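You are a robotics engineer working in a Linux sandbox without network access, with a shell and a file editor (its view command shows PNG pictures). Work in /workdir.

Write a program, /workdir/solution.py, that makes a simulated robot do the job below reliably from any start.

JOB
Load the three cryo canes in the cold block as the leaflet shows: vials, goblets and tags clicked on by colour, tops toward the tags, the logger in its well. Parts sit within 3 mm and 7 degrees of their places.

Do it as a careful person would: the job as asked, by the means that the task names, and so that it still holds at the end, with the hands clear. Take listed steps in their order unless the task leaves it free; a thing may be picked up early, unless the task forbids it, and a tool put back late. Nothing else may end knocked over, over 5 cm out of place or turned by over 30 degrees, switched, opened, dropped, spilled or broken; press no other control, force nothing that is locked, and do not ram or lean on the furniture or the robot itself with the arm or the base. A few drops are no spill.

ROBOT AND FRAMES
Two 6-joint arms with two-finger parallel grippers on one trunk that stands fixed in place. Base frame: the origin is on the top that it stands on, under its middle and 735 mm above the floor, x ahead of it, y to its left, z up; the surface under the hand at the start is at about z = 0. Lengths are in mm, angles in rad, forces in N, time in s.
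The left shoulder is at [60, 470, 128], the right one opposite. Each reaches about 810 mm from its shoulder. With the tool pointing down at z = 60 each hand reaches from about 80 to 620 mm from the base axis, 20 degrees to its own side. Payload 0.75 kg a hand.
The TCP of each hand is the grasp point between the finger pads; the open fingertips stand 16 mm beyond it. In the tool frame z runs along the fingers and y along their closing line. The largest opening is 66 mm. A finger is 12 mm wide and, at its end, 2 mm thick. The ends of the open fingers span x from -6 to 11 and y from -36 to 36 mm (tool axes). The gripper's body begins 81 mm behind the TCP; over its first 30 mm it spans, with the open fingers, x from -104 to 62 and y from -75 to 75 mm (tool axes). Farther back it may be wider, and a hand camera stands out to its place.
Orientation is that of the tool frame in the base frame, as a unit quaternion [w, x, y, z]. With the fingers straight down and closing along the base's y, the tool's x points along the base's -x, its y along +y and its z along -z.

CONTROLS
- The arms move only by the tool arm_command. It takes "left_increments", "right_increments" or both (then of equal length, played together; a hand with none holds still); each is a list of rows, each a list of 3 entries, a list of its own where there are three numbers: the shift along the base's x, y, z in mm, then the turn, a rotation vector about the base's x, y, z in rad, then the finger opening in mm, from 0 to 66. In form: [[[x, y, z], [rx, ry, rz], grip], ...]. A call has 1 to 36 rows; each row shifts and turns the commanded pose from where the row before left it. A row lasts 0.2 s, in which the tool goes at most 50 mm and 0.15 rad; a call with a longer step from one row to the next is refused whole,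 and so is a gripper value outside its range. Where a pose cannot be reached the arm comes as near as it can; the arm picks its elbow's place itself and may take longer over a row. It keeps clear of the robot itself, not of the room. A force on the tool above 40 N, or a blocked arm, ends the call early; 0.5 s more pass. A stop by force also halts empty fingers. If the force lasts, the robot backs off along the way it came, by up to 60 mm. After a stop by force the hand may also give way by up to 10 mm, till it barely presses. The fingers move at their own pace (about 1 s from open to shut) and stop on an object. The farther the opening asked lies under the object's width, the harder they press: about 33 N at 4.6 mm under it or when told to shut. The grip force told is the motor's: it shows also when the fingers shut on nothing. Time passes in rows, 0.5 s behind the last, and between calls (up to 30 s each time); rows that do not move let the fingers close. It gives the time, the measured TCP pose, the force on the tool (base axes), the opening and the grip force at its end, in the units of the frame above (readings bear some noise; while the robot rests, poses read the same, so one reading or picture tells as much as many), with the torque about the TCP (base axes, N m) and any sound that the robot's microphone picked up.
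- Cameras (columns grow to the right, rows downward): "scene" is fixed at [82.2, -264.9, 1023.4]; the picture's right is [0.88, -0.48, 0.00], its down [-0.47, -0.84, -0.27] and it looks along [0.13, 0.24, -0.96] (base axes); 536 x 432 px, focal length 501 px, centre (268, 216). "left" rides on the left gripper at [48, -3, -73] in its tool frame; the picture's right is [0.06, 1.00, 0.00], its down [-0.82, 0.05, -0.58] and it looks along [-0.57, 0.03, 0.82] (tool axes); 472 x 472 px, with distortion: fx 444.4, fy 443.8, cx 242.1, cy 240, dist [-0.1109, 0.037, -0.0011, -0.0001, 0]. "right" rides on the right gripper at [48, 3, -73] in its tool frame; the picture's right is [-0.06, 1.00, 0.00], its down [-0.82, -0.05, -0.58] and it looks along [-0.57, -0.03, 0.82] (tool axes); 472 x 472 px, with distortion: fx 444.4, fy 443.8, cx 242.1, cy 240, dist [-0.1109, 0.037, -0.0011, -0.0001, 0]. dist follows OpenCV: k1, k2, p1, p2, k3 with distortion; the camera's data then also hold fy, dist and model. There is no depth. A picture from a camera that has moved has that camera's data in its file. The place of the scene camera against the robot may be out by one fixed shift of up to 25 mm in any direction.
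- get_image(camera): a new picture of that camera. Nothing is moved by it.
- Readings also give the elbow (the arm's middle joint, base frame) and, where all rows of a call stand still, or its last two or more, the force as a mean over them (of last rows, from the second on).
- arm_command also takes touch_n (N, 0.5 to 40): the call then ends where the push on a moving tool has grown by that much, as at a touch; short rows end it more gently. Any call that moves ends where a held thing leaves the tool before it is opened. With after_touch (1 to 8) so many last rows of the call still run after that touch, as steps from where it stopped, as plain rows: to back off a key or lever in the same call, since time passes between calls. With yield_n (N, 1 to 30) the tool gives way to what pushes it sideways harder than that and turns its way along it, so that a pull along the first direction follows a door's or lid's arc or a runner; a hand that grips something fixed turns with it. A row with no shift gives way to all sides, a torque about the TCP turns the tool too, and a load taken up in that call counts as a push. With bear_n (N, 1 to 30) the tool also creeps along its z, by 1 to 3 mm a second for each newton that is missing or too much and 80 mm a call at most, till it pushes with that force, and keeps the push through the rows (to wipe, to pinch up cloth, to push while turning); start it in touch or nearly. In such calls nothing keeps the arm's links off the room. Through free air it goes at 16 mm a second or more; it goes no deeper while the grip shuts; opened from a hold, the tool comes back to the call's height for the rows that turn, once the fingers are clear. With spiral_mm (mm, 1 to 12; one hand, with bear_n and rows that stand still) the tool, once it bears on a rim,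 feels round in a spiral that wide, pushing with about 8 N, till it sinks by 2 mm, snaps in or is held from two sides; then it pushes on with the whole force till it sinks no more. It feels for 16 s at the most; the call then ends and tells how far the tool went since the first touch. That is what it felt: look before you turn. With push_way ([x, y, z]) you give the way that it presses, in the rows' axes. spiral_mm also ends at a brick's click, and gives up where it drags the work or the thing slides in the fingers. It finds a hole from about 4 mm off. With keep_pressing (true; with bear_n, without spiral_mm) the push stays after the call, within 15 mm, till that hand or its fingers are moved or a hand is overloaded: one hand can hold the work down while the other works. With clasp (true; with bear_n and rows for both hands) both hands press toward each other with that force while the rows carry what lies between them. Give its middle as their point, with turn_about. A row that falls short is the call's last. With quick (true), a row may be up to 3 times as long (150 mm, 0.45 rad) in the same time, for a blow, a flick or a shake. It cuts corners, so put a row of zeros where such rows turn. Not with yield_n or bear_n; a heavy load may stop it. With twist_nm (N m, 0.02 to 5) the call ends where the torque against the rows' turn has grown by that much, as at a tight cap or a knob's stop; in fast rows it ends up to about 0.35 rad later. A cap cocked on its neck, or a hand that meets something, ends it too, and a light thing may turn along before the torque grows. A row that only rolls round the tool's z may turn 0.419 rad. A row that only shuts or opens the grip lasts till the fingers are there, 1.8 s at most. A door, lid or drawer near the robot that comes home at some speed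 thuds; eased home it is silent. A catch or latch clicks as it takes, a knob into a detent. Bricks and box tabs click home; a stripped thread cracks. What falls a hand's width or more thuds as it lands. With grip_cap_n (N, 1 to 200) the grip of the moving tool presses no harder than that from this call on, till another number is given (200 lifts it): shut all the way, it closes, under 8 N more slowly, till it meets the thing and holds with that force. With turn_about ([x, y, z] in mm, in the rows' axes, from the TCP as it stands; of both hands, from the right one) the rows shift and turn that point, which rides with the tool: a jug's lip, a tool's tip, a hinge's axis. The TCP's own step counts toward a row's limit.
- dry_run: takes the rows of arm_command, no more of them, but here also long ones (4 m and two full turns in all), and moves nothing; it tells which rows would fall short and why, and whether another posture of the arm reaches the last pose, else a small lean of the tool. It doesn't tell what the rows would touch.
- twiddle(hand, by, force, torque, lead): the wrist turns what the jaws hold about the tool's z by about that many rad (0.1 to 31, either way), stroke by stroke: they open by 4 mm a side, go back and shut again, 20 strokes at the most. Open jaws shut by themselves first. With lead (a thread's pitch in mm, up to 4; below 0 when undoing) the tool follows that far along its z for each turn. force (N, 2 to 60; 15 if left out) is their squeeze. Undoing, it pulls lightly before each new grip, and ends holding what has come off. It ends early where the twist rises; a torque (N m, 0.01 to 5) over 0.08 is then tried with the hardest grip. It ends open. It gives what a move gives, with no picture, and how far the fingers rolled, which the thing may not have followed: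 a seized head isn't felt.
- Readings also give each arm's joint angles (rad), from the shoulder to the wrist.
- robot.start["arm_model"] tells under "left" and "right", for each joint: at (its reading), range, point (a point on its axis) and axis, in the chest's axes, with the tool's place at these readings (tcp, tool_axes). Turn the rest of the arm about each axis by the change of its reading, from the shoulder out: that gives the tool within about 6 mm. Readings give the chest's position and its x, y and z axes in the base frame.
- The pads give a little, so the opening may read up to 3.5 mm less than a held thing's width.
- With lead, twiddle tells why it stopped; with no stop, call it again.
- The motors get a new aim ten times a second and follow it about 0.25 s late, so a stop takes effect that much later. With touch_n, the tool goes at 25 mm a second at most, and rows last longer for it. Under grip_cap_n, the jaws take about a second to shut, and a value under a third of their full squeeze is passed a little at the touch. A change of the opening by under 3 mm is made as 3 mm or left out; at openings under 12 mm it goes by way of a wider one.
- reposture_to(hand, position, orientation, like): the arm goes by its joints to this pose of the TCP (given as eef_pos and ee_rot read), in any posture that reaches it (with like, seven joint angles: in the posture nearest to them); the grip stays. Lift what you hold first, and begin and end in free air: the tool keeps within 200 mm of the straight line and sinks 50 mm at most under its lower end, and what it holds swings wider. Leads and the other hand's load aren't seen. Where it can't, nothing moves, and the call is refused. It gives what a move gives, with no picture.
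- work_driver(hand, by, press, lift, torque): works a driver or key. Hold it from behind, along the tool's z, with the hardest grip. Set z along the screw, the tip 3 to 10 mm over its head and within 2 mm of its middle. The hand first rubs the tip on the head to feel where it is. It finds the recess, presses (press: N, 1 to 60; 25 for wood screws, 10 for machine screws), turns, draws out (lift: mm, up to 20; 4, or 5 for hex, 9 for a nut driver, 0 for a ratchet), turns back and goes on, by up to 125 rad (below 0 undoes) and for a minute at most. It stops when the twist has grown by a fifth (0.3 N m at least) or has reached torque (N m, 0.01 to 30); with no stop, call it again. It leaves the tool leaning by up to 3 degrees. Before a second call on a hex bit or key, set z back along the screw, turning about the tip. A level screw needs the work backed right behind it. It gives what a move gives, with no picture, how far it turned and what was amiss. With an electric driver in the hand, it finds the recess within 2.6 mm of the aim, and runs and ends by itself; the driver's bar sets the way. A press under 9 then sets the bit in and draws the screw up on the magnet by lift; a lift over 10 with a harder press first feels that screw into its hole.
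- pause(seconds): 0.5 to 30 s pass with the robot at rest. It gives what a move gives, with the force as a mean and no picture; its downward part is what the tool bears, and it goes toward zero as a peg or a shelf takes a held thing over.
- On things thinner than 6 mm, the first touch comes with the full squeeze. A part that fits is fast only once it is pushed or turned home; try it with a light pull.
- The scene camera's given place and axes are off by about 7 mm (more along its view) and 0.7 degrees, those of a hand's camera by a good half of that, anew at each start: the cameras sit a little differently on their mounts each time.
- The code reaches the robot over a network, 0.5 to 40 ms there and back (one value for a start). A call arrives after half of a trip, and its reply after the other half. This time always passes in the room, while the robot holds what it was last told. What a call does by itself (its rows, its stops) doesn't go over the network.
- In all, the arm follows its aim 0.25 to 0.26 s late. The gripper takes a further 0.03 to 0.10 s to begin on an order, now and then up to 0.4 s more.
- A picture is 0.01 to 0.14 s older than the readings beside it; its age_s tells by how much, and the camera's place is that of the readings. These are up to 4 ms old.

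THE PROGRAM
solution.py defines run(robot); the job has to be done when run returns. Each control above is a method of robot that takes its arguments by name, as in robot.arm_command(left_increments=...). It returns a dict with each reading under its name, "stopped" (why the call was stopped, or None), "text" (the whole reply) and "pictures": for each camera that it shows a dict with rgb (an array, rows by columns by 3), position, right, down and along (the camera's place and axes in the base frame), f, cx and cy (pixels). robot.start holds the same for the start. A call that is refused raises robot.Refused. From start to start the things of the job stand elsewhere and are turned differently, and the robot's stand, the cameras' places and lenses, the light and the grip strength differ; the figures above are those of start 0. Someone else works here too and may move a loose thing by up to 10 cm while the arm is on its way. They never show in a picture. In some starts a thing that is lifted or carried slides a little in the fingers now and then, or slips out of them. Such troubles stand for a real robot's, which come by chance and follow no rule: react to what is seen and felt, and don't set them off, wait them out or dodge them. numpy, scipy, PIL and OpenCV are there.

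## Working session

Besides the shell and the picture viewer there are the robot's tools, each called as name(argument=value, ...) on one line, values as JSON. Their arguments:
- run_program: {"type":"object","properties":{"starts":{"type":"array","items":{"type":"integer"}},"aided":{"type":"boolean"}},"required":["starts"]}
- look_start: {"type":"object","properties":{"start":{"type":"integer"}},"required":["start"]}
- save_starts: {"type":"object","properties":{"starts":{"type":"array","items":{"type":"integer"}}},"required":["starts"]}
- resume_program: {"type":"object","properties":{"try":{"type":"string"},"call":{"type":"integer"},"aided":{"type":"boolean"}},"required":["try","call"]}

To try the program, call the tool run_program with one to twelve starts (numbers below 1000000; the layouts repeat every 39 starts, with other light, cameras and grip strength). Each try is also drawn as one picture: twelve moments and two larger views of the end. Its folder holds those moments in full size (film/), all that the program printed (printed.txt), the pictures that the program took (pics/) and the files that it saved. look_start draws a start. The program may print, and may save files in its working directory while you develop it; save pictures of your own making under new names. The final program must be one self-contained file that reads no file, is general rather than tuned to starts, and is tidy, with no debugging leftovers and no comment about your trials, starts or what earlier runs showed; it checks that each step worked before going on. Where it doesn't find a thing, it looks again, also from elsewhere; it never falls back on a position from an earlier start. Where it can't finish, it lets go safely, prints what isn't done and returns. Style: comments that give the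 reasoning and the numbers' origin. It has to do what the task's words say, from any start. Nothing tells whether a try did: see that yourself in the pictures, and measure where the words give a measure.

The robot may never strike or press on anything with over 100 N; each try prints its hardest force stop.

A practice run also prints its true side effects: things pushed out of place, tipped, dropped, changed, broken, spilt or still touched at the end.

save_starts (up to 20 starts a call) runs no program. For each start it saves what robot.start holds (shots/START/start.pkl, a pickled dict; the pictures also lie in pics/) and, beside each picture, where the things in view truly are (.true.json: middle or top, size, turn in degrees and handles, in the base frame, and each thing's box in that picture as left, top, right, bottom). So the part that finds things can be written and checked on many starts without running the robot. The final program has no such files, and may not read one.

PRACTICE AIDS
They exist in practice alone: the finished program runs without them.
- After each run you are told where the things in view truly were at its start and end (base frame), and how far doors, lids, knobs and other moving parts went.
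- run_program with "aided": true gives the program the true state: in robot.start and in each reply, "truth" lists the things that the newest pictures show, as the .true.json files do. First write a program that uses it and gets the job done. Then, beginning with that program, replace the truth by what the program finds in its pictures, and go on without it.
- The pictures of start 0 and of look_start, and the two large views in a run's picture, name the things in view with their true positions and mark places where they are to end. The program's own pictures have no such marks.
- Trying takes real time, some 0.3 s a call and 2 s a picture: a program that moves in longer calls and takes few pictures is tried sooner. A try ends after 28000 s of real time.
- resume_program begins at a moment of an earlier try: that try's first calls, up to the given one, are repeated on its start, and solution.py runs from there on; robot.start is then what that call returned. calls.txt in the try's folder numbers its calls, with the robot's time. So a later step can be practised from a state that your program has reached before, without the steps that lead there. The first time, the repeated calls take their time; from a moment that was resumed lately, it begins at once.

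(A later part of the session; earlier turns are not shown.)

```bash
cd /workdir; cat src/80_job.py
```

```text
# ---------------------------------------------------------------- the job

CARRY = 64.0  # the lowest point of hand and load travels above the standing logger, the tallest part
SUPPLY = {'cane': (325, -225), 'vial': (314, 290), 'goblet': (325, -340), 'tag': (400, 130), 'logger': (410, -90)}
# Height over its seat at which a part cannot yet touch: that of rim, prongs, stud or well, and 4 mm.
ENTRY = {'cane': 7.0, 'vial': 12.0, 'goblet': 12.0, 'tag': 12.0, 'logger': 15.5}
# A part that comes to rest so much higher than its seat is perched on one of those.
PERCHED = {'cane': 1.8, 'vial': 2.5, 'goblet': 2.5, 'tag': 4.0, 'logger': 5.0}
# Readings of force, which hold some 4 N of friction: a touch, and a push for a clip of up to 25 N.
TOUCH, FIRM = 8.0, 34.0
RELAY_COST = 4.0
TRIES = 10  # moves that a seat may take
JAWS = np.array([[-8.0, 0, 0], [8.0, 0, 0]])


class Plan:
    """An arm and its grip on a part; the part's pose and the opening where it is taken, and where it is let go."""

    def __init__(self, cost, part, arm, grip, start, opening, end, release):
        self.cost, self.part, self.arm, self.grip = cost, part, arm, grip
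        self.start, self.opening, self.end, self.release = start, opening, end, release


class Job:
    def __init__(self, robot):
        self.robot = robot
        self.arms = [Arm(robot, name) for name in SIDES]
        self.seats = leaflet_steps()
        self.bench, self.busy, self.troubled = None, None, False

    # -------- getting ready

    def prepare(self):
        for arm in self.arms:
            picture = Picture(self.robot.start['pictures'][arm.name])
            arm.mount = find_mount(picture, chain(arm.side, arm.q)[0], arm.opening)[1]
        for arm in self.arms:
            arm.anchor(self.parking(arm))
        scene = Picture(self.robot.get_image(camera='scene')['pictures']['scene'])
        scene.hide_robot()
        score, kit = find_kit(scene)
        calibration = Calibration(inverse(kit), spread((14, 14, 2), (0.15, 0.15, 0.7)))
        self.bench = Bench(self.robot, calibration)
        for arm in self.arms:
            arm.calibration = calibration
        # Each arm first sees its end of the block from well above, which brings it to about 1 mm.
        for arm, y in zip(self.arms, (160, -160)):
            for x in (260, 380):
                self.view(np.array([x, y, MAT_TOP]), [arm])

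    @staticmethod
    def parking(arm):
        return joints_for(arm.side, pose((300, shoulder(arm.side)[1], 230), hand_turn(0)))

    # -------- moving about

    def hull(self, arm, opening=None):
        """Points of the hand and its load, in the hand's frame."""
        points = [finger_points(arm.opening if opening is None else opening), BODY_POINTS]
        return np.concatenate(points + ([apply(arm.hold, outline_points(arm.load))] if arm.load else []))

    def lifted(self, arm, hand, level=CARRY):
        """The hand's pose raised so that nothing of it is lower than that level."""
        return raised(hand, max(0.0, level - apply(hand, self.hull(arm))[:, 2].min()))

    def route(self, arm, goal):
        """Postures that lead to the goal and keep clear of everything, or None."""
        start, end, hull, obstacles = arm.hand(), arm.posture(goal), self.hull(arm), self.bench.obstacles()
        if end is None:
            return None
        count = int(max(np.linalg.norm(gap(goal, start)[:3]) / 35, np.abs(end - arm.q).max() / 0.11)) + 2
        shares = (1 - np.cos(np.linspace(0, np.pi, int(1.3 * count) + 1)[1:])) / 2
        root = arm.root()
        for rise, tuck in ((0, 0), (25, 0), (0, 50), (50, 50), (50, 120), (120, 120)):
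            postures = []
            for share in shares:
                hand = arm.hand(arm.q + share * (end - arm.q))
                bow = np.sin(np.pi * share)
                hand[2, 3] = start[2, 3] + share * (goal[2, 3] - start[2, 3])
                hand = raised(self.lifted(arm, hand), rise * bow)
                hand[:2, 3] += tuck * bow * unit(root[:2] - hand[:2, 3])
                postures.append(arm.posture(hand))
                if postures[-1] is None or clearance(apply(hand, hull), obstacles, 20) < 4 + 8 * bow:
                    break
            else:
                return postures
        return None

    def travel(self, arm, goal):
        """Rise to the carrying height and go to a pose at least as high; the other arm makes way first."""
        if self.busy not in (None, arm):
            self.park(self.busy)
        self.busy = arm
        self.rise(arm)
        postures = self.route(arm, goal)
        if postures is None:
            raise Trouble(f'no free way for the {arm.name} arm')
        arm.follow(postures)

    def rise(self, arm):
        above = self.lifted(arm, arm.hand())
        if above[2, 3] > arm.hand()[2, 3] + 3:
            arm.slide(above)

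    def park(self, arm):
        self.travel(arm, arm.hand(self.parking(arm)))
        self.busy = None

    # -------- searching

    def view(self, point, arms, distance=290.0):
        """Look at a point from as nearly above as one of the arms can; returns the picture, if one could."""
        for arm in sorted(arms, key=lambda arm: np.linalg.norm(arm.root() - point)):
            away = point - arm.root()
            for lean, turn in itertools.product((-25, -12, 0, 15, 30), (0, 40, -40, 90, -90, 150, -150)):
                hand = pose(turn=hand_turn(np.arctan2(away[1], away[0]) + np.radians(turn), np.radians(lean)))
                camera = hand @ arm.mount
                hand[:3, 3] = point - camera[:3, 3] - distance * camera[:3, 2]
                if (comfortable(arm.posture(hand))
                        and clearance(apply(hand, self.hull(arm, 66)), self.bench.obstacles()) > 25):
                    arm.grip = 66.0
                    self.travel(arm, hand)
                    return self.bench.look(arm)
        return None

    def sweep(self, near, enough, reach=np.inf, distance=290.0):
        """Look over what has not been seen of the bench, outward from near, till enough() says so."""
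        distances = np.linalg.norm(CELLS[:, :2] - near, axis=1)
        while (self.bench.unseen & (distances < reach)).any() and not enough():
            unseen = CELLS[self.bench.unseen & (distances < reach)]
            wanted = np.exp(-np.linalg.norm(unseen[:, :2] - near, axis=1) / 80)
            point = unseen[((np.linalg.norm(unseen[:, None] - unseen, axis=2) < 75) @ wanted).argmax()]
            self.view(point, self.arms, distance)
            self.bench.unseen &= np.linalg.norm(CELLS - point, axis=1) > 45

    def search(self, kind, colour):
        """The loose parts of this kind; they are looked for where they come, where one went missing, then all over."""
        def count():
            return sum((part.kind, part.colour) == (kind, colour) for part in self.bench.parts)

        near = self.bench.lost.get((kind, colour), SUPPLY[kind])
        self.sweep(near, lambda: count() >= STOCK[kind, colour], reach=170)
        for distance in (290.0, 220.0):
            self.sweep(near, lambda: self.bench.loose(kind, colour), distance=distance)
            if self.bench.loose(kind, colour):
                return self.bench.loose(kind, colour)
            self.bench.unseen[:] = True
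        raise Trouble('it was not found')

    # -------- planning

    def pose_cost(self, arm, hand, openings, obstacles):
        """Cost of a hand's pose at a part, and the best of the openings there; inf if it won't do."""
        postures = [arm.posture(hand), arm.posture(raised(hand, max(20.0, CARRY + 15 - hand[2, 3])))]
        if not all(comfortable(q) for q in postures):
            return np.inf, None
        tight = max(np.maximum(0, 1 - np.minimum(q - PLAN_LOWEST, PLAN_HIGHEST - q) / 0.3).sum() for q in postures)
        if min(clearance(apply(raised(hand, up), BODY_POINTS), obstacles) for up in (0, 40)) < 8:
            return np.inf, None
        best = np.inf, None
        for extra, opening in openings:
            points = apply(hand, finger_points(opening))
            if clearance(points, obstacles, 3) > 0.3:
                # With the fingers a little higher, what counts is the room beside them, not that under them.
                room = min(clearance(points + [0, 0, up], obstacles, 4) for up in (1.5, 15))
                best = min(best, (tight + extra + 0.35 * (4 - room) ** 2, opening), key=lambda b: b[0])
        return best

    def plan(self, part, goals, without=None):
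        """The cheapest way for either arm to take the part to one of the goals, or None."""
        width, obstacles = 2 * part.radius, self.bench.obstacles(without or part)
        wide = [(0, width + 13), (0.5, width + 9), (1.5, width + 6)]

        def lean_cost(hand):
            return (np.degrees(np.arccos(np.clip(-hand[2, 2], -1, 1))) / 16) ** 2

        def best_twin(arm, poses, grip, openings):
            root = arm.root()
            options = []
            for at in poses:
                hand = at @ grip
                if hand[2, 2] < -0.6:
                    # Of equals, take the one in which the camera looks away from the shoulder.
                    facing = unit(hand[:2, 3] - root[:2]) @ hand[:2, 0]
                    options.append((lean_cost(hand) + 0.15 * (1 + facing), at))
            best = np.inf, None, None
            for floor, at in sorted(options, key=lambda option: option[0]):
                if floor < best[0]:
                    cost, opening = self.pose_cost(arm, at @ grip, openings, obstacles)
                    best = min(best, (floor + cost, at, opening), key=lambda b: b[0])
            return best

        starts, ends = twins(part, part.pose), [at for goal in goals for at in twins(part, goal)]
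        ranked = []
        for grip, cost in grips(part):
            leans = [min(lean_cost(at @ grip) for at in poses[:2] + poses[-2:]) for poses in (starts, ends)]
            if max(leans) < 11:
                ranked.append((cost + sum(leans), cost, grip))
        best = None
        for floor, cost, grip in sorted(ranked, key=lambda r: r[0]):
            for arm in self.arms:
                if best is None or floor < best.cost:
                    take, start, opening = best_twin(arm, starts, grip, wide)
                    if take < np.inf:
                        put, end, release = best_twin(arm, ends, grip, wide + [(3, width + 3)])
                        total = cost + take + put + 0.3 * (arm is not self.busy)
                        if total < (best.cost if best else np.inf):
                            best = Plan(total, part, arm, grip, start, opening, end, release)
        return best

    def nearest_arm(self, point):
        return min(self.arms, key=lambda arm: np.linalg.norm(arm.root() - point))

    def rests(self, part, arms):
        """Poses at a free place from which the part is easier to take; an upturned one is laid down first."""
        if part.kind == 'cane':
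            return [pose((RACK_X, RACK[part.colour], RAIL_TOP), rot_z(yaw)) for yaw in (0, np.pi)]
        place = self.bench.free_place(part, [arm.root() for arm in arms])
        if part.kind in ('tag', 'logger') and part.pose[2, 2] > -0.7:
            return [pose(place + [0, 0, -part.shape.bounds[0, 2]])]
        return [part.laid(place + [0, 0, part.radius], heading) for heading in np.radians(range(0, 360, 45))]

    def relay(self, part, seat):
        """The cheapest way to a place of rest, with the cost of going on to the seat from there, or None."""
        best = None
        for rest in self.rests(part, [self.nearest_arm(at[:3, 3]) for at in (part.pose, seat.pose)]):
            first = self.plan(part, [rest])
            if first and (best is None or first.cost + RELAY_COST < best.cost):
                second = self.plan(Part(part.kind, part.colour, rest), [seat.pose], without=part)
                first.cost += RELAY_COST + (second.cost if second else 50)
                best = first if best is None or first.cost < best.cost else best
        return best

    def choose(self, seat):
        """The next move for this seat, and whether it ends there or at a place of rest."""
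        parts = self.search(seat.kind, seat.colour)
        # One that has fallen on the block may be in the way of others.
        if seat.tries < TRIES / 2:
            parts = [part for part in parts if part.pose[2, 3] > BLOCK_TOP] or parts
        direct = cheapest(self.plan(part, [seat.pose]) for part in parts)
        if direct and direct.cost < RELAY_COST + 2:
            return direct, True
        for part in sorted(parts, key=lambda part: np.linalg.norm(part.pose[:3, 3] - seat.pose[:3, 3])):
            best = cheapest([direct, self.relay(part, seat)])
            if best:
                return best, best is direct
        # There is no room for the fingers, so a loose neighbour has to make way.
        for other in self.bench.parts:
            if not other.seat and any(clearance(apply(other.pose, outline_points(other)) + [0, 0, 0.01], [part]) < 15
                                      for part in parts if part is not other):
                aside = self.plan(other, self.rests(other, [self.nearest_arm(other.pose[:3, 3])]))
                if aside:
                    return aside, False
        for part in parts:
            self.bench.forget(part)
        raise Trouble('no hand can get at it')

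    # -------- taking a part and putting it down

    def approach(self, plan):
        """Go over the part and look at it, till the plan for it holds still; returns that plan."""
        part, goal = plan.part, plan.end
        for _ in range(4):
            plan.arm.grip = 66.0
            self.travel(plan.arm, self.lifted(plan.arm, plan.start @ plan.grip))
            self.bench.look(plan.arm, part)
            if part not in self.bench.parts:
                raise Trouble('it is no longer where it was')
            plan = self.plan(part, [goal])
            if plan is None:
                raise Trouble('it lies otherwise than it seemed')
            way = gap(self.lifted(plan.arm, plan.start @ plan.grip), plan.arm.hand())
            if part.grain < 0.5 and np.linalg.norm(way * [1, 1, 0.3, 40, 40, 40]) < 10:
                return plan
        raise Trouble('it could not be made out')

    def take(self, plan):
        part, arm = plan.part, plan.arm

        def aim():
            if part not in self.bench.parts:
                raise Trouble('it is no longer where it was')
            start = rolled_like(part, resting(part, self.bench.bodies(part)), plan.start)
            if np.linalg.norm(gap(start, plan.start) * [1, 1, 1, 25, 25, 25]) > 8:
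                raise Trouble('it lies otherwise than it seemed')
            return start @ plan.grip

        arm.set_grip(plan.opening)
        arm.slide(raised(aim(), 16))
        self.bench.look(arm, part)
        hand = aim()
        arm.slide(raised(hand, 9))
        arm.settle(raised(hand, 9), JAWS, 1.3)
        arm.slide(hand, step=5)
        arm.settle(hand, JAWS, 2.2, tries=3, height=1.6)
        arm.set_grip(0)
        self.bench.parts.remove(part)
        # The fingers push the part to their middle and turn it square to them.
        hold = inverse(arm.hand()) @ hand @ inverse(plan.grip)
        arm.load, arm.hold = part, pose(hold[:3, 3] * [1, 0, 1], inverse(plan.grip)[:3, :3])
        if not arm.holds():
            raise Trouble('the fingers did not close on it')
        arm.slide(raised(arm.hand(), 14), step=5)

    def watch(self, arm, focus=None):
        """Look, and make sure that the load is still in the fingers."""
        self.bench.look(arm, focus)
        if not arm.holds():
            raise Trouble('it slipped out of the fingers')

    def insert(self, plan, seat):
        """Bring the load over its seat, trim it there by sight, let it down and press it home."""
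        arm, part, cane = plan.arm, plan.part, seat.on and seat.on.part
        marks = part.ends()[:1] if abs(plan.end[2, part.long_axis]) > 0.7 else part.ends()

        def aim(height=0.0):
            return raised(rolled_like(part, seat.pose, plan.end) @ inverse(arm.hold), height)

        self.travel(arm, self.lifted(arm, aim()))
        self.watch(arm, cane)
        arm.clicked = False
        for attempt in range(6):
            if clearance(apply(aim(2), finger_points(2 * part.radius)), self.bench.obstacles(), 3) < 0:
                raise Trouble('it has slid in the fingers')
            arm.slide(aim(ENTRY[part.kind] + 1), step=8)
            for _ in range(2):
                self.watch(arm, cane)
                arm.settle(aim(ENTRY[part.kind]), apply(arm.hold, marks), 0.8)
            arm.slide(aim(), step=3, free=False, rest=2)
            arm.press(TOUCH)
            perched = arm.hand()[2, 3] - aim()[2, 3] > PERCHED[part.kind]
            # A part that has slid down in the fingers only seems perched, so it gets its push as well.
            if cane and (not perched or attempt >= 2):
                arm.press_home(FIRM)
            if arm.clicked or not perched:
                return
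            self.watch(arm, cane)
            arm.relax()
        raise Trouble('it did not go into its place')

    def let_go(self, arm, opening):
        part = arm.load
        part.pose, part.grain = arm.hand() @ arm.hold, 1.0
        arm.load = None
        self.bench.parts.append(part)
        arm.set_grip(opening)
        arm.slide(raised(arm.hand(), 15), step=6, free=False)
        self.rise(arm)
        arm.set_grip(66)
        return part

    def lay_down(self, arm, rest, opening):
        self.travel(arm, self.lifted(arm, rest @ inverse(arm.hold)))
        self.watch(arm)
        arm.slide(raised(rest @ inverse(arm.hold), 8))
        arm.slide(rest @ inverse(arm.hold), step=3, free=False, rest=2)
        arm.press(TOUCH - 1)
        self.bench.look(arm, self.let_go(arm, opening))

    def tamp(self, plan, seat):
        """Press a part that lies in its seat with the fingertips, set a little apart to straddle a tube."""
        arm, hand = plan.arm, plan.end @ plan.grip
        hand[:3, 3] = seat.pose[:3, 3] + [0, 0, 7 if seat.kind == 'tag' else 5.5]
        arm.set_grip(6)
        arm.slide(raised(hand, 6))
        arm.settle(raised(hand, 6), JAWS, 0.9)
        arm.clicked = False
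        arm.slide(hand, step=3, free=False, rest=2)
        arm.press(TOUCH)
        arm.press_home(FIRM)
        seat.clicked = arm.clicked
        self.rise(arm)
        arm.set_grip(66)

    def confirm(self, plan, seat, part):
        """With the hand over the seat: see that the part is in it, and press it again if it has not clicked."""
        arm, cane = plan.arm, seat.on and seat.on.part
        part.pose, part.seat, part.host, seat.part = seat.pose, seat, cane, part
        for attempt in range(3):
            picture = self.bench.look(arm, cane or part)
            sits = self.bench.check(picture, part)
            if sits is None and not seat.clicked:
                self.bench.forget(part)
            if not seat.part:
                raise Trouble('it is not in its place')
            if not cane or seat.clicked or attempt == 2:
                break
            self.tamp(plan, seat)
        if cane:
            self.bench.check(picture, cane)

    # -------- the whole job

    def recover(self):
        """After any trouble: lift the hand clear, and lay down what it still holds."""
        arm = self.busy
        if arm is None:
            return
        if arm.load and not arm.holds():
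            arm.load.pose = arm.hand() @ arm.hold
            self.bench.forget(arm.load)
            arm.load = None
        arm.relax()
        if not arm.load:
            arm.set_grip(min(66.0, arm.opening + 8))
        arm.slide(raised(arm.hand(), 15), step=6, free=False)
        self.rise(arm)
        arm.anchor(arm.q)
        if arm.load:
            self.lay_down(arm, self.way_out(arm), arm.opening + 12)

    def way_out(self, arm):
        """A pose of rest for the load that the arm can reach as it holds it."""
        part = arm.load
        part.pose = arm.hand() @ arm.hold
        options = [(self.pose_cost(arm, at @ inverse(arm.hold), [(0, arm.opening + 12)], self.bench.obstacles())[0]
                    + 10 * (1 + (at @ inverse(arm.hold))[2, 2]), at)
                   for rest in self.rests(part, [arm]) for at in twins(part, rest)]
        return min(options, key=lambda option: option[0])[1]

    def fell_in(self, seat):
        """Whether the part that went missing near its seat lies in it."""
        part = Part(seat.kind, seat.colour, seat.pose)
        place = self.bench.lost.get((seat.kind, seat.colour))
        plan = place is not None and np.linalg.norm(place - seat.pose[:2, 3]) < 15 and self.plan(part, [seat.pose])
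        if not plan:
            return False
        del self.bench.lost[seat.kind, seat.colour]
        plan.arm.grip = 66.0
        self.travel(plan.arm, self.lifted(plan.arm, plan.end @ plan.grip))
        self.bench.parts = [other for other in self.bench.parts
                            if other.seat or np.linalg.norm(other.pose[:2, 3] - seat.pose[:2, 3]) > 15] + [part]
        try:
            self.confirm(plan, seat, part)
        except Trouble:
            self.troubled = True
        return seat.part is not None

    def advance(self, seat):
        """One move toward filling the seat."""
        if self.troubled:
            self.recover()
            self.troubled = False
        if seat.tries % 2 == 0 and self.fell_in(seat):
            return
        plan, direct = self.choose(seat)
        plan = self.approach(plan)
        self.take(plan)
        if not direct:
            return self.lay_down(plan.arm, plan.end, plan.release)
        self.insert(plan, seat)
        seat.clicked = plan.arm.clicked and seat.on is not None
        self.confirm(plan, seat, self.let_go(plan.arm, plan.release))

    def fill_seats(self):
        """Always work on the first seat in the leaflet's order that is still empty."""
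        while True:
            seat = next((seat for seat in self.seats if not seat.part and seat.tries < TRIES
                         and (seat.on is None or seat.on.part)), None)
            if seat is None:
                return
            seat.tries += 1
            try:
                self.advance(seat)
            except (Trouble, self.robot.Refused) as trouble:
                print(f'{seat}: {trouble}')
                self.troubled = True

    def inspect(self):
        """Look over the loaded block; whatever is not in its seat counts as loose again."""
        unchecked = [seat.part for seat in self.seats if seat.part]
        for y in (110, -70, 20):
            picture = self.view(np.array([250.0, y, BLOCK_TOP]), self.arms, 230.0)
            if picture:
                unchecked = [part for part in unchecked if self.bench.check(picture, part) is None]

    def work(self):
        self.prepare()
        for _ in range(3):
            self.fill_seats()
            filled = [seat.part for seat in self.seats]
            if self.troubled:
                self.recover()
                self.troubled = False
            self.inspect()
            if filled == [seat.part for seat in self.seats]:
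                break
        self.park(self.busy)
        for seat in self.seats:
            if not seat.part or (seat.on and not seat.clicked):
                print(f'Not done: the {seat} at y = {seat.at[:2, 3]}')


def cheapest(plans):
    return min((plan for plan in plans if plan), key=lambda plan: plan.cost, default=None)


def run(robot):
    Job(robot).work()
```

```bash
cd /workdir; cat src/30_model.py src/40_see.py
```

```text
# ---------------------------------------------------------------- shapes of things

# Typical colour of each material, lit from above and from the side, as seen in white light. The
# step between two of them tells which way an edge in a picture should run.
PALETTE = {
    'table': ((185, 185, 182), (185, 185, 182)), 'mat': ((106, 118, 123), (70, 80, 85)),
    'steel': ((155, 160, 165), (90, 98, 106)), 'hole': ((70, 72, 80), (70, 72, 80)),
    'white': ((205, 205, 202), (140, 140, 138)), 'paper': ((185, 185, 182), (185, 185, 182)),
    'red cane': ((190, 75, 68), (120, 25, 22)), 'red': ((175, 35, 30), (150, 28, 24)),
    'blue cane': ((80, 125, 190), (22, 50, 125)), 'blue': ((30, 70, 160), (24, 55, 135)),
    'green cane': ((80, 165, 110), (20, 90, 45)), 'green': ((30, 125, 55), (22, 100, 42)),
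    'tube': ((190, 192, 190), (175, 178, 176)), 'pink': ((200, 150, 160), (185, 135, 145)),
    'lid': ((60, 60, 62), (60, 60, 62)), 'black': ((35, 35, 36), (22, 22, 22)),
    'yellow': ((160, 135, 30), (150, 125, 25))}
MATERIAL = {name: i for i, name in enumerate(PALETTE)}
SHADES = np.array(list(PALETTE.values()), float)
HUES = RED, BLUE, GREEN, YELLOW, PINK, BLACK, GREY = range(7)
HUE = dict(zip(('red', 'blue', 'green', 'yellow', 'pink', 'black'), HUES))
HUE_OF = np.array([HUE.get(name.split()[0], GREY) for name in PALETTE])
# How well each hue bears out each material: glare pales red to pink, blur leaves a pink fringe
# round red, and deep shade turns anything black.
AGREE = np.eye(len(HUES))[HUE_OF]
AGREE[:, BLACK] = np.maximum(AGREE[:, BLACK], 0.5)
AGREE[HUE_OF == RED, PINK] = 0.7
AGREE[MATERIAL['pink'], [RED, BLACK]] = 0.3, 0.0
AGREE[MATERIAL['white'], PINK], AGREE[MATERIAL['lid'], BLACK] = 0.7, 1.0


def box(material, xs, ys, zs, top_xs=None, top_ys=None):
    """A box by its corners; a smaller top makes a chamfer."""
    corners = []
    for (x0, x1), (y0, y1), z in ((sorted(xs), sorted(ys), zs[0]),
                                  (sorted(top_xs or xs), sorted(top_ys or ys), zs[1])):
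        corners += [[x0, y0, z], [x1, y0, z], [x1, y1, z], [x0, y1, z]]
    return MATERIAL[material], corners


def rod(material, radius, z0, z1, x=0.0, y=0.0):
    return MATERIAL[material], x, y, z0, z1, radius


class Shape:
    """Boxes and rods (along z), with samples of their edges and the means to cast rays on them."""
    BOX_EDGES = [(i + a, (i + 1) % 4 + a) for i in range(4) for a in (0, 4)] + [(i, i + 4) for i in range(4)]

    def __init__(self, boxes=(), rods=()):
        self.rods = list(rods)
        self.materials = np.array([material for material, _ in boxes], int)
        corners = np.array([corners for _, corners in boxes], float).reshape(-1, 8, 3)
        sides = unit(np.cross(corners[:, [1, 2, 3, 0]] - corners[:, :4], corners[:, 4:] - corners[:, :4]))
        self.normals = np.concatenate([sides, np.tile([[0, 0, -1.0], [0, 0, 1]], (len(corners), 1, 1))], 1)
        self.offsets = (self.normals * corners[:, [0, 1, 2, 3, 0, 4]]).sum(2)
        self.low, self.high = corners.min(1), corners.max(1)
        edges = []
        for a, b in ((c[i], c[j]) for c in corners for i, j in self.BOX_EDGES):
            length = np.linalg.norm(b - a)
            if length > 2.4:
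                edges.append(self.line(a, b, 2.5 if length < 40 else 5.0))
        for _, x, y, z0, z1, radius in self.rods:
            a = np.linspace(0, 2 * np.pi, int(max(12, 4 * radius)), endpoint=False)
            cos, sin, one = np.cos(a), np.sin(a), np.ones(len(a))
            edges += [np.c_[x + radius * cos, y + radius * sin, z * one, -sin, cos, 0 * one, radius * one]
                      for z in (z0, z1)]
        self.fixed_edges = np.concatenate(edges)
        self.bounds = np.array([self.fixed_edges[:, :3].min(0), self.fixed_edges[:, :3].max(0)])

    @staticmethod
    def line(a, b, step):
        """Rows of: point, direction, length of the whole edge."""
        length = np.linalg.norm(b - a)
        count = int(np.ceil(length / step))
        along = (np.arange(count)[:, None] + 0.5) / count
        return np.c_[a + along * (b - a), np.tile(np.r_[(b - a) / length, length], (count, 1))]

    def edges(self, eye):
        edges = [self.fixed_edges]
        for _, x, y, z0, z1, radius in self.rods:
            toward = np.arctan2(eye[1] - y, eye[0] - x)
            aside = np.arccos(min(radius / np.hypot(eye[0] - x, eye[1] - y), 1))
            for a in (toward - aside, toward + aside):
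                foot = np.array([x + radius * np.cos(a), y + radius * np.sin(a), z0])
                edges.append(self.line(foot, foot + [0, 0, z1 - z0], 1.6))
        return np.concatenate(edges)

    def cast(self, eye, rays):
        """Distance, material and normal of each ray's first hit."""
        depth = np.full(len(rays), np.inf)
        material, normal = np.zeros(len(rays), int), np.zeros((len(rays), 3))
        rays = np.where(np.abs(rays) < 1e-9, 1e-9, rays)
        if len(self.low):
            middles = (self.low + self.high) / 2 - eye
            radii = np.linalg.norm(self.high - self.low, axis=1) / 2
            ray, which = np.nonzero((middles ** 2).sum(1) - (rays @ middles.T) ** 2 < radii ** 2)
            facing = np.einsum('nfc,nc->nf', self.normals[which], rays[ray])
            facing[np.abs(facing) < 1e-9] = 1e-9
            planes = (self.offsets - self.normals @ eye)[which] / facing
            entries = np.where(facing < 0, planes, -np.inf)
            face, entry = entries.argmax(1), entries.max(1)
            hit = np.flatnonzero((entry > 0) & (entry < np.where(facing > 0, planes, np.inf).min(1)))
            hit = hit[np.argsort(-entry[hit])]  # the nearest is written last
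            depth[ray[hit]] = entry[hit]
            material[ray[hit]] = self.materials[which[hit]]
            normal[ray[hit]] = self.normals[which[hit], face[hit]]
        for made_of, x, y, z0, z1, radius in self.rods:
            start = eye[:2] - [x, y]
            a, b = (rays[:, :2] ** 2).sum(1), rays[:, :2] @ start
            root = np.sqrt(np.maximum(b * b - a * (start @ start - radius ** 2), 0))
            ends = np.sort(np.array([[z0], [z1]]) / rays[:, 2] - eye[2] / rays[:, 2], axis=0)
            entry = np.maximum((-b - root) / a, ends[0])
            hit = (entry < np.minimum((root - b) / a, ends[1])) & (entry > 0) & (entry < depth)
            on_side = (entry > ends[0])[hit, None]
            depth[hit], material[hit] = entry[hit], made_of
            normal[hit, :2] = (start + rays[hit, :2] * entry[hit, None]) / radius * on_side
            normal[hit, 2:] = -np.sign(rays[hit, 2:]) * ~on_side
        return depth, material, normal

    def distance(self, points):
        """Distance of each point from the shape, below zero inside; chamfers are left out."""
        nearest = np.full(len(points), np.inf)
        if len(self.low):
            out = np.maximum(self.low - points[:, None], points[:, None] - self.high)
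            nearest = (np.linalg.norm(np.maximum(out, 0), axis=2) + np.minimum(out.max(2), 0)).min(1)
        for _, x, y, z0, z1, radius in self.rods:
            out = np.c_[np.hypot(points[:, 0] - x, points[:, 1] - y) - radius,
                        np.maximum(z0 - points[:, 2], points[:, 2] - z1)]
            nearest = np.minimum(nearest, np.linalg.norm(np.maximum(out, 0), axis=1) + np.minimum(out.max(1), 0))
        return nearest


class Body:
    def __init__(self, shape, at=None):
        self.shape = shape
        self.pose = np.eye(4) if at is None else at.copy()


# ---------------------------------------------------------------- the kit

MAT_TOP, BLOCK_TOP = 8.0, 30.0
LANES = {'red': 205.0, 'blue': 241.0, 'green': 277.0}  # x of each lane's middle
LANE_Y = 20.0
WELL = (308.0, -105.0)
RACK = {'red': -225.0, 'blue': -265.0, 'green': -185.0}  # y at which the canes come, on two rails
RACK_X, RAIL_TOP = 325.0, 16.0
# A cane's frame: x toward its stud, z up from its underside.
STRIP, STUD_X, STUD_TOP = 1.5, 136.0, 9.5
VIAL_SEATS = (98.0, 45.0, -8.0, -61.0, -114.0)
GOBLET_SEATS = (60.0, -68.0)
VIAL_PRONGS, GOBLET_PRONGS, PRONG_TOP = 17.5, 40.0, 11.5
TUBE_RADIUS = 6.3


def kit_shape():
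    # The mat's and the block's edges are rounded, so they show a millimetre inside their sizes.
    boxes = [box('mat', (170.8, 479), (-359.3, 398.7), (0, MAT_TOP)),
             box('steel', (183.9, 322.1), (-139, 179), (MAT_TOP, BLOCK_TOP))]
    for colour, x in LANES.items():
        rim = (BLOCK_TOP - 0.01, BLOCK_TOP + 2.8)
        for s in (-1, 1):
            end = LANE_Y + s * 145.9
            boxes += [box('steel', (x + s * 8.9, x + s * 12.25), (LANE_Y - 147.3, LANE_Y + 147.3), rim,
                          top_xs=(x + s * 10.35, x + s * 12.25)),
                      box('steel', (x - 12.25, x + 12.25), (end, end + s * 3.3), rim,
                          top_ys=(end + s * 1.4, end + s * 3.3))]
        boxes.append(box(colour, (x - 11, x + 11), (170.7, 178.7), (BLOCK_TOP, BLOCK_TOP + 0.5)))
    boxes += [box('white', (x - 4.9, x + 4.9), (-284.7, -165.3), (MAT_TOP, RAIL_TOP)) for x in (235, 415)]
    # Chocks for ten vials and two goblets.
    for a, b in itertools.product((-1, 1), repeat=2):
        chock = (MAT_TOP, MAT_TOP + 6.7)
        for x, y in itertools.product(range(230, 399, 42), (235, 315)):
            boxes.append(box('white', (x + b * 7, x + b * 9.7), (y + a * 15.1, y + a * 20.9), chock))
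        for x in (257, 397):
            boxes.append(box('white', (x + a * 37.1, x + a * 42.9), (-315 + b * 7, -315 + b * 9.7), chock))
    top = BLOCK_TOP + 11.5
    return Shape(boxes, [rod('steel', 12.7, BLOCK_TOP, top, *WELL), rod('hole', 10, top - 0.1, top + 0.01, *WELL)])


def cane_shape(colour):
    material = colour + ' cane'
    seats, prongs, stop = ((GOBLET_SEATS, GOBLET_PRONGS, 60.4) if colour == 'green'
                           else (VIAL_SEATS, VIAL_PRONGS, 24.75))
    boxes = [box(material, (-145, 145), (-8.55, 8.55), (0, STRIP))]
    for x, a in itertools.product(seats, (-1, 1)):
        xs = (x + a * prongs - 2.9, x + a * prongs + 2.9)
        for b in (-1, 1):
            boxes += [box(material, xs, (b * 6.8, b * 8.55), (STRIP - 0.01, 10.35)),
                      box(material, xs, (b * 6.8, b * 8.55), (10.35, PRONG_TOP), top_ys=(b * 7.7, b * 8.55))]
        boxes.append(box(material, (x + a * stop, x + a * (stop + 1.7)), (-5.15, 5.15), (STRIP - 0.01, 5.75),
                         top_xs=(x + a * (stop + 1.1), x + a * (stop + 1.7))))
    return Shape(boxes, [rod(material, 2.87, STRIP, STUD_TOP, STUD_X)])


def round_shape(kind, colour):
    """Vials, goblets, tags and the logger: z runs along the axis from the middle toward the top."""
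    return Shape(rods={
        'vial': [rod(colour, 6.4, 12.5, 23.5), rod('tube', 6.3, -8.6, 12.5), rod('pink', 6.3, -19.7, -8.6),
                 rod('tube', 6.3, -23.3, -19.7)],
        'goblet': [rod(colour, 6.3, -58.8, 45), rod('tube', 5.3, 45, 59)],
        'tag': [rod(colour, 7.9, -7, 5.8), rod(colour, 6.9, 5.8, 7), rod('white', 4.6, 7, 7.1)],
        'logger': [rod('steel', 9, -23, -6), rod('black', 9, -6, 11.7), rod('yellow', 9, 11.7, 17.3),
                   rod('black', 9, 17.3, 22.4), rod('lid', 8.6, 22.4, 23)]}[kind])


KIT = Body(kit_shape())
# The leaflet is a card that leans back by 30 degrees behind the mat; taken here as a solid wedge.
LEAFLET = Body(Shape([box('paper', (0, 150), (-195, 230), (0, 312))]), pose((496, 0, 0), rot_y(np.radians(29))))


class Part(Body):
    def __init__(self, kind, colour, at):
        super().__init__(PART_SHAPES[kind, colour], at)
        self.kind, self.colour = kind, colour
        self.grain = np.inf  # mm per pixel of the picture that last placed it
        self.seat = None  # the seat that it was seen to be in
        self.host = None  # the cane that it is clicked on
        self.straws = 0.0  # for a goblet, the evidence so far that its straws are at its top

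    def __str__(self):
        return self.kind if self.kind == 'logger' else f'{self.colour} {self.kind}'

    @property
    def radius(self):
        return self.shape.bounds[1, 1]

    @property
    def long_axis(self):
        return 0 if self.kind == 'cane' else 2

    @property
    def stands(self):
        return abs(self.pose[2, self.long_axis]) > 0.7

    def laid(self, middle, heading, slope=0.0):
        """Its pose when lying with its top toward that heading."""
        return pose(middle, rot_z(heading) @ rot_y((0 if self.kind == 'cane' else np.pi / 2) - slope))

    def ends(self):
        """The ends of its long axis, in its own frame."""
        return np.outer(self.shape.bounds[:, self.long_axis], np.eye(3)[self.long_axis])

    def heading(self):
        return np.arctan2(self.pose[1, self.long_axis], self.pose[0, self.long_axis])


STOCK = {**{('cane', colour): 1 for colour in LANES}, ('vial', 'red'): 5, ('vial', 'blue'): 5,
         ('goblet', 'green'): 2, **{('tag', colour): 1 for colour in LANES}, ('logger', 'yellow'): 1}
PART_SHAPES = {(kind, colour): cane_shape(colour) if kind == 'cane' else round_shape(kind, colour)
               for kind, colour in STOCK}


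# ---------------------------------------------------------------- matching shapes to pictures

class Picture:
    def __init__(self, data):
        self.height, self.width = data['rgb'].shape[:2]
        self.focal = np.array([data['f'], data.get('fy', data['f'])], float)
        self.centre = np.array([data['cx'], data['cy']]) - 0.5
        self.distortion = np.array(data.get('dist', np.zeros(5)), float)
        u, _, vt = np.linalg.svd(np.stack([data['right'], data['down'], data['along']], 1))
        self.pose = pose(data['position'], u @ vt)
        self.image = cv2.GaussianBlur(data['rgb'].astype(np.float32), (0, 0), 0.7)
        self.hidden = np.zeros((self.height, self.width), bool)
        self.hues = None
        self.located = False  # whether the camera was placed by the kit in view
        self.load_score = 0.0  # share of the held part's edges that were found

    def hide_robot(self):
        """Leave out the robot: it is nearly black, and reaches in from the picture's border."""
        level = self.image.max(2)
        dark = (level < 0.26 * np.percentile(level, 92)).astype(np.uint8)
        _, labels, stats, _ = cv2.connectedComponentsWithStats(
            cv2.morphologyEx(dark, cv2.MORPH_OPEN, np.ones((5, 5), np.uint8)))
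        robot = np.isin(np.arange(len(stats)), np.r_[labels[[0, -1]].ravel(), labels[:, [0, -1]].ravel()])
        robot &= stats[:, cv2.CC_STAT_AREA] > 1500
        robot[0] = False
        self.hidden = cv2.dilate(robot[labels].astype(np.uint8), np.ones((9, 9), np.uint8)) > 0

    def cover(self, points, margin):
        """The pixels within so many of the convex outline of these points."""
        mask = np.zeros((self.height, self.width), np.uint8)
        cv2.fillConvexPoly(mask, cv2.convexHull(np.rint(self.project(points)).astype(np.int32)), 1)
        return cv2.dilate(mask, np.ones((2 * margin + 1,) * 2, np.uint8)) > 0

    def grid(self, step):
< truncated lines 285-299 >
...ength > 0.12 + 8 / level
        reddish = coloured & (np.abs(angle) < 35)
        self.hues = np.select([reddish & (strength > 0.53), reddish, coloured & (angle > 90) & (angle < 165),
                               coloured & (np.abs(angle + 80) < 30), coloured & (angle < -110), level < 68],
                              [RED, PINK, BLUE, YELLOW, GREEN, BLACK], GREY)

    def grain(self, point):
        """Millimetres per pixel at that point."""
        return np.linalg.norm(point - self.pose[:3, 3]) / self.focal[0]

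    def project(self, points):
        local = (np.asarray(points, float) - self.pose[:3, 3]) @ self.pose[:3, :3]
        xy = np.clip(local[..., :2] / np.maximum(local[..., 2:], 1e-3), -1.3, 1.3)
        x, y = xy[..., 0], xy[..., 1]
        k1, k2, p1, p2, k3 = self.distortion
        r2 = x * x + y * y
        scale = 1 + r2 * (k1 + r2 * (k2 + r2 * k3))
        return np.stack([x * scale + 2 * p1 * x * y + p2 * (r2 + 2 * x * x),
                         y * scale + p1 * (r2 + 2 * y * y) + 2 * p2 * x * y], -1) * self.focal + self.centre

    def rays(self, pixels):
        matrix = np.r_[np.c_[np.diag(self.focal), self.centre], [[0, 0, 1]]]
        xy = cv2.undistortPoints(np.asarray(pixels, float).reshape(-1, 1, 2), matrix, self.distortion)[:, 0]
        return unit(np.c_[xy, np.ones(len(xy))] @ self.pose[:3, :3].T)

    def on_level(self, pixels, z):
        rays = self.rays(pixels)
        return self.pose[:3, 3] + rays * (z - self.pose[2, 3]) / np.minimum(rays[:, 2:], -1e-3)

    def at(self, layer, pixels):
        """The layer's values at the nearest pixels."""
        return layer[np.clip(np.rint(pixels[..., 1]), 0, self.height - 1).astype(int),
                     np.clip(np.rint(pixels[..., 0]), 0, self.width - 1).astype(int)]

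    def shows(self, pixels, margin=3):
        inside = ((pixels > margin) & (pixels < np.array([self.width, self.height]) - 1 - margin)).all(-1)
        return inside & ~self.at(self.hidden, pixels)

    def sample(self, pixels):
        pixels = pixels.astype(np.float32)
        return cv2.remap(self.image, pixels[..., 0], pixels[..., 1], cv2.INTER_LINEAR,
                         borderMode=cv2.BORDER_REPLICATE)


def cast(eye, rays, bodies):
    """Distance, material, normal and body (-1: the table) of what each ray meets first."""
    depth = eye[2] / np.maximum(-rays[:, 2], 1e-6)
    material, normal = np.full(len(rays), MATERIAL['table']), np.tile([0, 0, 1.0], (len(rays), 1))
    owner = np.full(len(rays), -1)
    for index, body in enumerate(bodies):
        middle = apply(body.pose, body.shape.bounds.mean(0)) - eye
        reach = np.linalg.norm(np.diff(body.shape.bounds, axis=0)) / 2
        near = np.flatnonzero(middle @ middle - (rays @ middle) ** 2 < reach ** 2)
        if len(near):
            far, made_of, facing = body.shape.cast(apply(inverse(body.pose), eye), rays[near] @ body.pose[:3, :3])
            first = far < depth[near]
            near = near[first]
            depth[near], material[near], owner[near] = far[first], made_of[first], index
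            normal[near] = facing[first] @ body.pose[:3, :3].T
    return depth, material, normal, owner


class Outline:
    """Points on the model's visible edges, with the step in colour expected across each."""

    def __init__(self, points, tangents, owners, steps, signed):
        self.points, self.tangents, self.owners, self.steps, self.signed = points, tangents, owners, steps, signed

    @classmethod
    def of(cls, picture, bodies, used, shortest):
        eye, rows = picture.pose[:3, 3], []
        for body in used:
            edges = body.shape.edges(apply(inverse(body.pose), eye))
            edges = edges[edges[:, 6] >= shortest]
            rows.append(np.c_[apply(body.pose, edges[:, :3]), edges[:, 3:6] @ body.pose[:3, :3].T,
                              np.full(len(edges), bodies.index(body))])
        rows = np.concatenate(rows)
        rows = rows[picture.shows(picture.project(rows[:, :3])) & ((rows[:, :3] - eye) @ picture.pose[:3, 2] > 20)]
        if not len(rows):
            return None
        points, tangents, owners = rows[:, :3], rows[:, 3:6], rows[:, 6].astype(int)
        pixels, distance = picture.project(points), np.linalg.norm(points - eye, axis=1)
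        along = picture.project(points + 0.1 * tangents) - pixels
        across = unit(along)[:, ::-1] * [-1, 1]
        rays = picture.rays(np.r_[pixels - 0.6 * across, pixels, pixels + 0.6 * across])
        depth, material, normal, owner = (a.reshape(3, len(points), *a.shape[1:]) for a in cast(eye, rays, bodies))
        shade = SHADES[material, (normal[..., 2] < 0.9).astype(int)]
        step = shade[2] - shade[0]
        light = step.mean(1, keepdims=True)
        # Between two materials the hue is trusted more than the brightness, which shadows upset.
        coloured = np.linalg.norm(step - light, axis=1) > 25
        same = material[0] == material[2]
        steps = unit(np.where((coloured & ~same)[:, None], step - 0.9 * light, step))
        signed = same | coloured | (np.abs(light[:, 0]) > 60)
        keep = ((depth[1] > distance - 0.5) & (np.linalg.norm(step, axis=1) > 20)
                & ((owner[0] == owners) | (owner[2] == owners))
                & (np.linalg.norm(along, axis=1) > 0.04 * picture.focal[0] / distance))
        return cls(points[keep], tangents[keep], owners[keep], steps[keep], signed[keep]) if keep.any() else None

    def probe(self, picture, reach):
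        """Edges in the picture within reach pixels across each point.

        Returns the pixels that a point moves across its edge per mm along each axis, and the
        offsets and strengths (0 to 1) of the picture's edges, in steps of half a pixel.
        """
        pixels = picture.project(self.points)
        along = unit(picture.project(self.points + 0.1 * self.tangents) - pixels)
        across = along[:, ::-1] * [-1, 1]
        slopes = np.stack([((picture.project(self.points + 0.1 * axis) - pixels) * across).sum(1) * 10
                           for axis in np.eye(3)], 1)
        line = pixels[:, None] + np.arange(-reach - 1, reach + 1.01, 0.5)[None, :, None] * across[:, None]
        colours = sum(picture.sample(line + aside * along[:, None]) for aside in (-1.5, 0, 1.5)) / 3
        values = np.einsum('nsc,nc->ns', colours, self.steps)
        rise = (values[:, 4:] - values[:, :-4]) / 2
        rise = np.where(self.signed[:, None], rise, 0.8 * np.abs(rise)) * picture.shows(line[:, 2:-2], 1)
        before, here, after = rise[:, :-2], rise[:, 1:-1], rise[:, 2:]
        fine = np.clip(0.5 * (before - after) / np.minimum(before - 2 * here + after, -1e-6), -0.5, 0.5)
        offsets = (np.arange(1, rise.shape[1] - 1) + fine) / 2 - reach
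        peak = (here >= before) & (here > after) & (here > 2)
        return slopes, offsets, peak * np.abs(here) / (np.abs(here) + 6)


RANDOM = np.random.default_rng(0)


def best_shift(J, strengths, reach, so_far, boldness):
    """Annealed sampling for the step, in standard deviations, that lays most edges on edges."""
    some = RANDOM.permutation(len(J))[:500]
    J, strengths = J[some], strengths[some]
    row_starts = np.arange(len(J)) * strengths.shape[1]
    gains, axes = np.linalg.eigh(J.T @ J / len(J))
    best = np.zeros((1, len(so_far)))
    for stage, pixels in enumerate(np.geomspace(reach / 2, 0.8, 9)):
        blur = max(1.0, pixels / 3)
        merit = gaussian_filter1d(maximum_filter1d(strengths, int(2 * blur) * 2 + 1, axis=1), 2 * blur, axis=1)
        merit -= 0.5 * merit.mean(1, keepdims=True)
        merit[:, [0, -1]] = 0
        scatter = np.minimum(boldness * (0.5 if stage else 1.2), pixels / np.sqrt(np.maximum(gains, 1e-9)))
        count = 2500 if stage < 2 and reach > 20 else 600
        trials = np.r_[best, best[RANDOM.integers(len(best), size=count)]
                       + RANDOM.standard_normal((count, len(so_far))) * scatter @ axes.T]
        columns = np.clip(np.rint((trials @ J.T + reach) * 2 - 1), 0, merit.shape[1] - 1).astype(np.int32)
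        scores = merit.ravel()[columns + row_starts].mean(1) - 0.002 * ((trials + so_far) ** 2).sum(1)
        best = trials[np.argsort(-scores)[:40 if stage < 5 else 10]]
    return best[0]


class Match:
    """Moves the camera and bodies in doubts (thing: covariance) till the model's edges fit the picture's.

    score is the share of edge points that found an edge, cov each moved thing's new covariance.
    """

    def __init__(self, picture, bodies, used, doubts, outline=None):
        self.score, self.count, self.cov, self.scores = 0.0, 0, dict(doubts), {}
        movers = list(doubts)
        starts = [thing.pose.copy() for thing in movers]
        root = np.linalg.cholesky(block_diag(*doubts.values()) + 1e-12 * np.eye(6 * len(movers)))
        outline = outline or (lambda shortest: Outline.of(picture, bodies, used, shortest))

        def sensitivity(edges, slopes):
            return np.hstack([np.c_[slopes, np.cross(edges.points - thing.pose[:3, 3], slopes)]
                              * (-1 if thing is picture else (edges.owners == bodies.index(thing))[:, None])
                              for thing in movers]) @ root

        edges = outline(0)
        if edges is None:
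            return
        # Search as widely as the doubts call for; wide searches go by the long edges only.
        unsure = np.median(np.linalg.norm(sensitivity(edges, edges.probe(picture, 1)[0]), axis=1))
        reaches = [r for r, least in ((70, 11), (30, 5), (14, 0)) if unsure >= least] + [5, 3]
        total = np.zeros(len(root))
        for stage, reach in enumerate(reaches):
            if stage or reach > 30:
                edges = (reach > 30 and outline(18)) or outline(0)
                if edges is None:
                    return
            slopes, offsets, strengths = edges.probe(picture, reach)
            J, each = sensitivity(edges, slopes), np.arange(len(slopes))
            step = best_shift(J, strengths, reach, total, 0.4 if stage else 1.0) if reach > 10 else 0 * total
            for width in (2.0, 1.5, 1.0, 1.0, 0.7, 0.7)[2 if reach < 4 else 0:]:
                misses = offsets - (J @ step)[:, None]
                pick = each, (strengths * np.exp(-0.5 * (misses / (1.5 * width)) ** 2)).argmax(1)
                weights = 0.5 * strengths[pick] / (1 + (misses[pick] / width) ** 2) ** 2
                information = J.T @ (J * weights[:, None]) + np.eye(len(total))
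                step = np.linalg.solve(information, J.T @ (weights * offsets[pick]) - total)
            total += step
            for thing, start, shift in zip(movers, starts, (root @ total).reshape(-1, 6)):
                thing.pose = nudge(start, shift)
        found = (strengths[pick] > 0) & (np.abs(offsets[pick] - J @ step) < 1.3)
        self.score, self.count, self.edges, self.found = found.mean(), found.sum(), edges, found
        self.scores = {bodies[i]: found[edges.owners == i].mean() for i in set(edges.owners) if i >= 0}
        cov = root @ np.linalg.inv(information) @ root.T
        self.cov = {thing: cov[6 * k:6 * k + 6, 6 * k:6 * k + 6] for k, thing in enumerate(movers)}


def find_mount(picture, tcp, opening):
    """The camera's pose on the hand, from the outline of the open fingers in its picture.

    The given place is some mm off. The fingers' edges were measured in the hand cameras' pictures.
    """
    lines = []
    for s in (-1, 1):
        near, far = np.array([4.9, s * opening / 2, 0]), np.array([-4.93, s * opening / 2, 0])
        outer = near + [0, s * 2.12, 0]
        for a, b in ((outer + 30 * np.array([0.201, s * 0.429, -1]), outer), (near, far),
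                     (far, far + 45 * np.array([-0.365, s * 0.101, -1]))):
            line = Shape.line(a + 0.08 * (b - a), b - 0.08 * (b - a), np.linalg.norm(b - a) / 22)
            lines.append(np.c_[line[:, :3], s * line[:, 3:6]])
    lines = np.concatenate(lines)

    def outline(_):
        seen = lines[picture.shows(picture.project(lines[:, :3]))]
        return Outline(seen[:, :3], seen[:, 3:], np.full(len(seen), -1), unit(np.ones((len(seen), 3))),
                       np.ones(len(seen), bool))

    given, tries = inverse(tcp @ TIP) @ picture.pose, []
    for _ in range(4):
        picture.pose = given.copy()
        tries.append((Match(picture, [], [], {picture: spread(4, 0.4)}, outline).score, picture.pose))
    return max(tries, key=lambda t: t[0])


def racked_canes():
    return [Part('cane', colour, pose((RACK_X, y, RAIL_TOP))) for colour, y in RACK.items()]


def find_kit(picture):
    """Score and pose of the kit in the frame of the picture's given pose.

    The three canes on their rails are long stripes of red, blue and green. A view from above is
    searched for these at every turn, and the best places are tried with the edges of the whole kit.
    """
    cell, origin = 4.0, np.array([-200.0, -900.0])
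    xs, ys = np.meshgrid(origin[0] + cell * np.arange(275), origin[1] + cell * np.arange(450), indexing='ij')
    pixels = picture.project(np.stack([xs, ys, np.full(xs.shape, RAIL_TOP + 3)], -1))
    logs = np.log(picture.sample(pixels) + 15) * picture.shows(pixels)[..., None]
    layers = {colour: np.clip(logs[..., c] - np.delete(logs, c, -1).max(-1), 0, 0.3).astype(np.float32)
              for colour, c in (('red', 0), ('green', 1), ('blue', 2))}
    middle = np.array([RACK_X, RACK['red'], 0])
    offsets = cell * np.stack(np.meshgrid(*[np.arange(-48, 49)] * 2, indexing='ij'), -1)
    places = []
    for yaw in np.radians(np.arange(-180, 180, 3)):
        local = offsets @ rot_z(yaw)[:2, :2]
        score = 0
        for colour, layer in layers.items():
            aside = np.abs(local[..., 1] + middle[1] - RACK[colour])
            stripe = (np.abs(local[..., 0]) < 145) & (aside < 10)
            around = (np.abs(local[..., 0]) < 175) & (aside < 28) & ~stripe
            kernel = (stripe / stripe.sum() - around / around.sum()).astype(np.float32)
            score = score + np.sqrt(np.maximum(cv2.filter2D(layer, -1, kernel), 0))
        place = origin + cell * np.array(np.unravel_index(score.argmax(), score.shape))
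        places.append((score.max(), pose(np.r_[place, 0], rot_z(yaw)) @ pose(-middle)))
    given, bodies, tries = picture.pose, [KIT, LEAFLET] + racked_canes(), []
    for _, kit in sorted(places, key=lambda p: -p[0])[:4]:
        picture.pose = inverse(kit) @ given
        # The kit lies flat on the table; what is in doubt is its place and turn, seen from the camera.
        swing = np.r_[np.cross([0, 0, 1], picture.pose[:3, 3] - middle), 0, 0, 1] * np.radians(2)
        doubt = spread(12, 0.6) + np.outer(swing, swing)
        score = Match(picture, bodies, [KIT] + bodies[2:], {picture: doubt}).score
        found = given @ inverse(picture.pose)
        level = pose(np.r_[apply(found, middle)[:2], 0], rot_z(np.arctan2(found[1, 0], found[0, 0])))
        tries.append((score, level @ pose(-middle)))
    return max(tries, key=lambda t: t[0])
```

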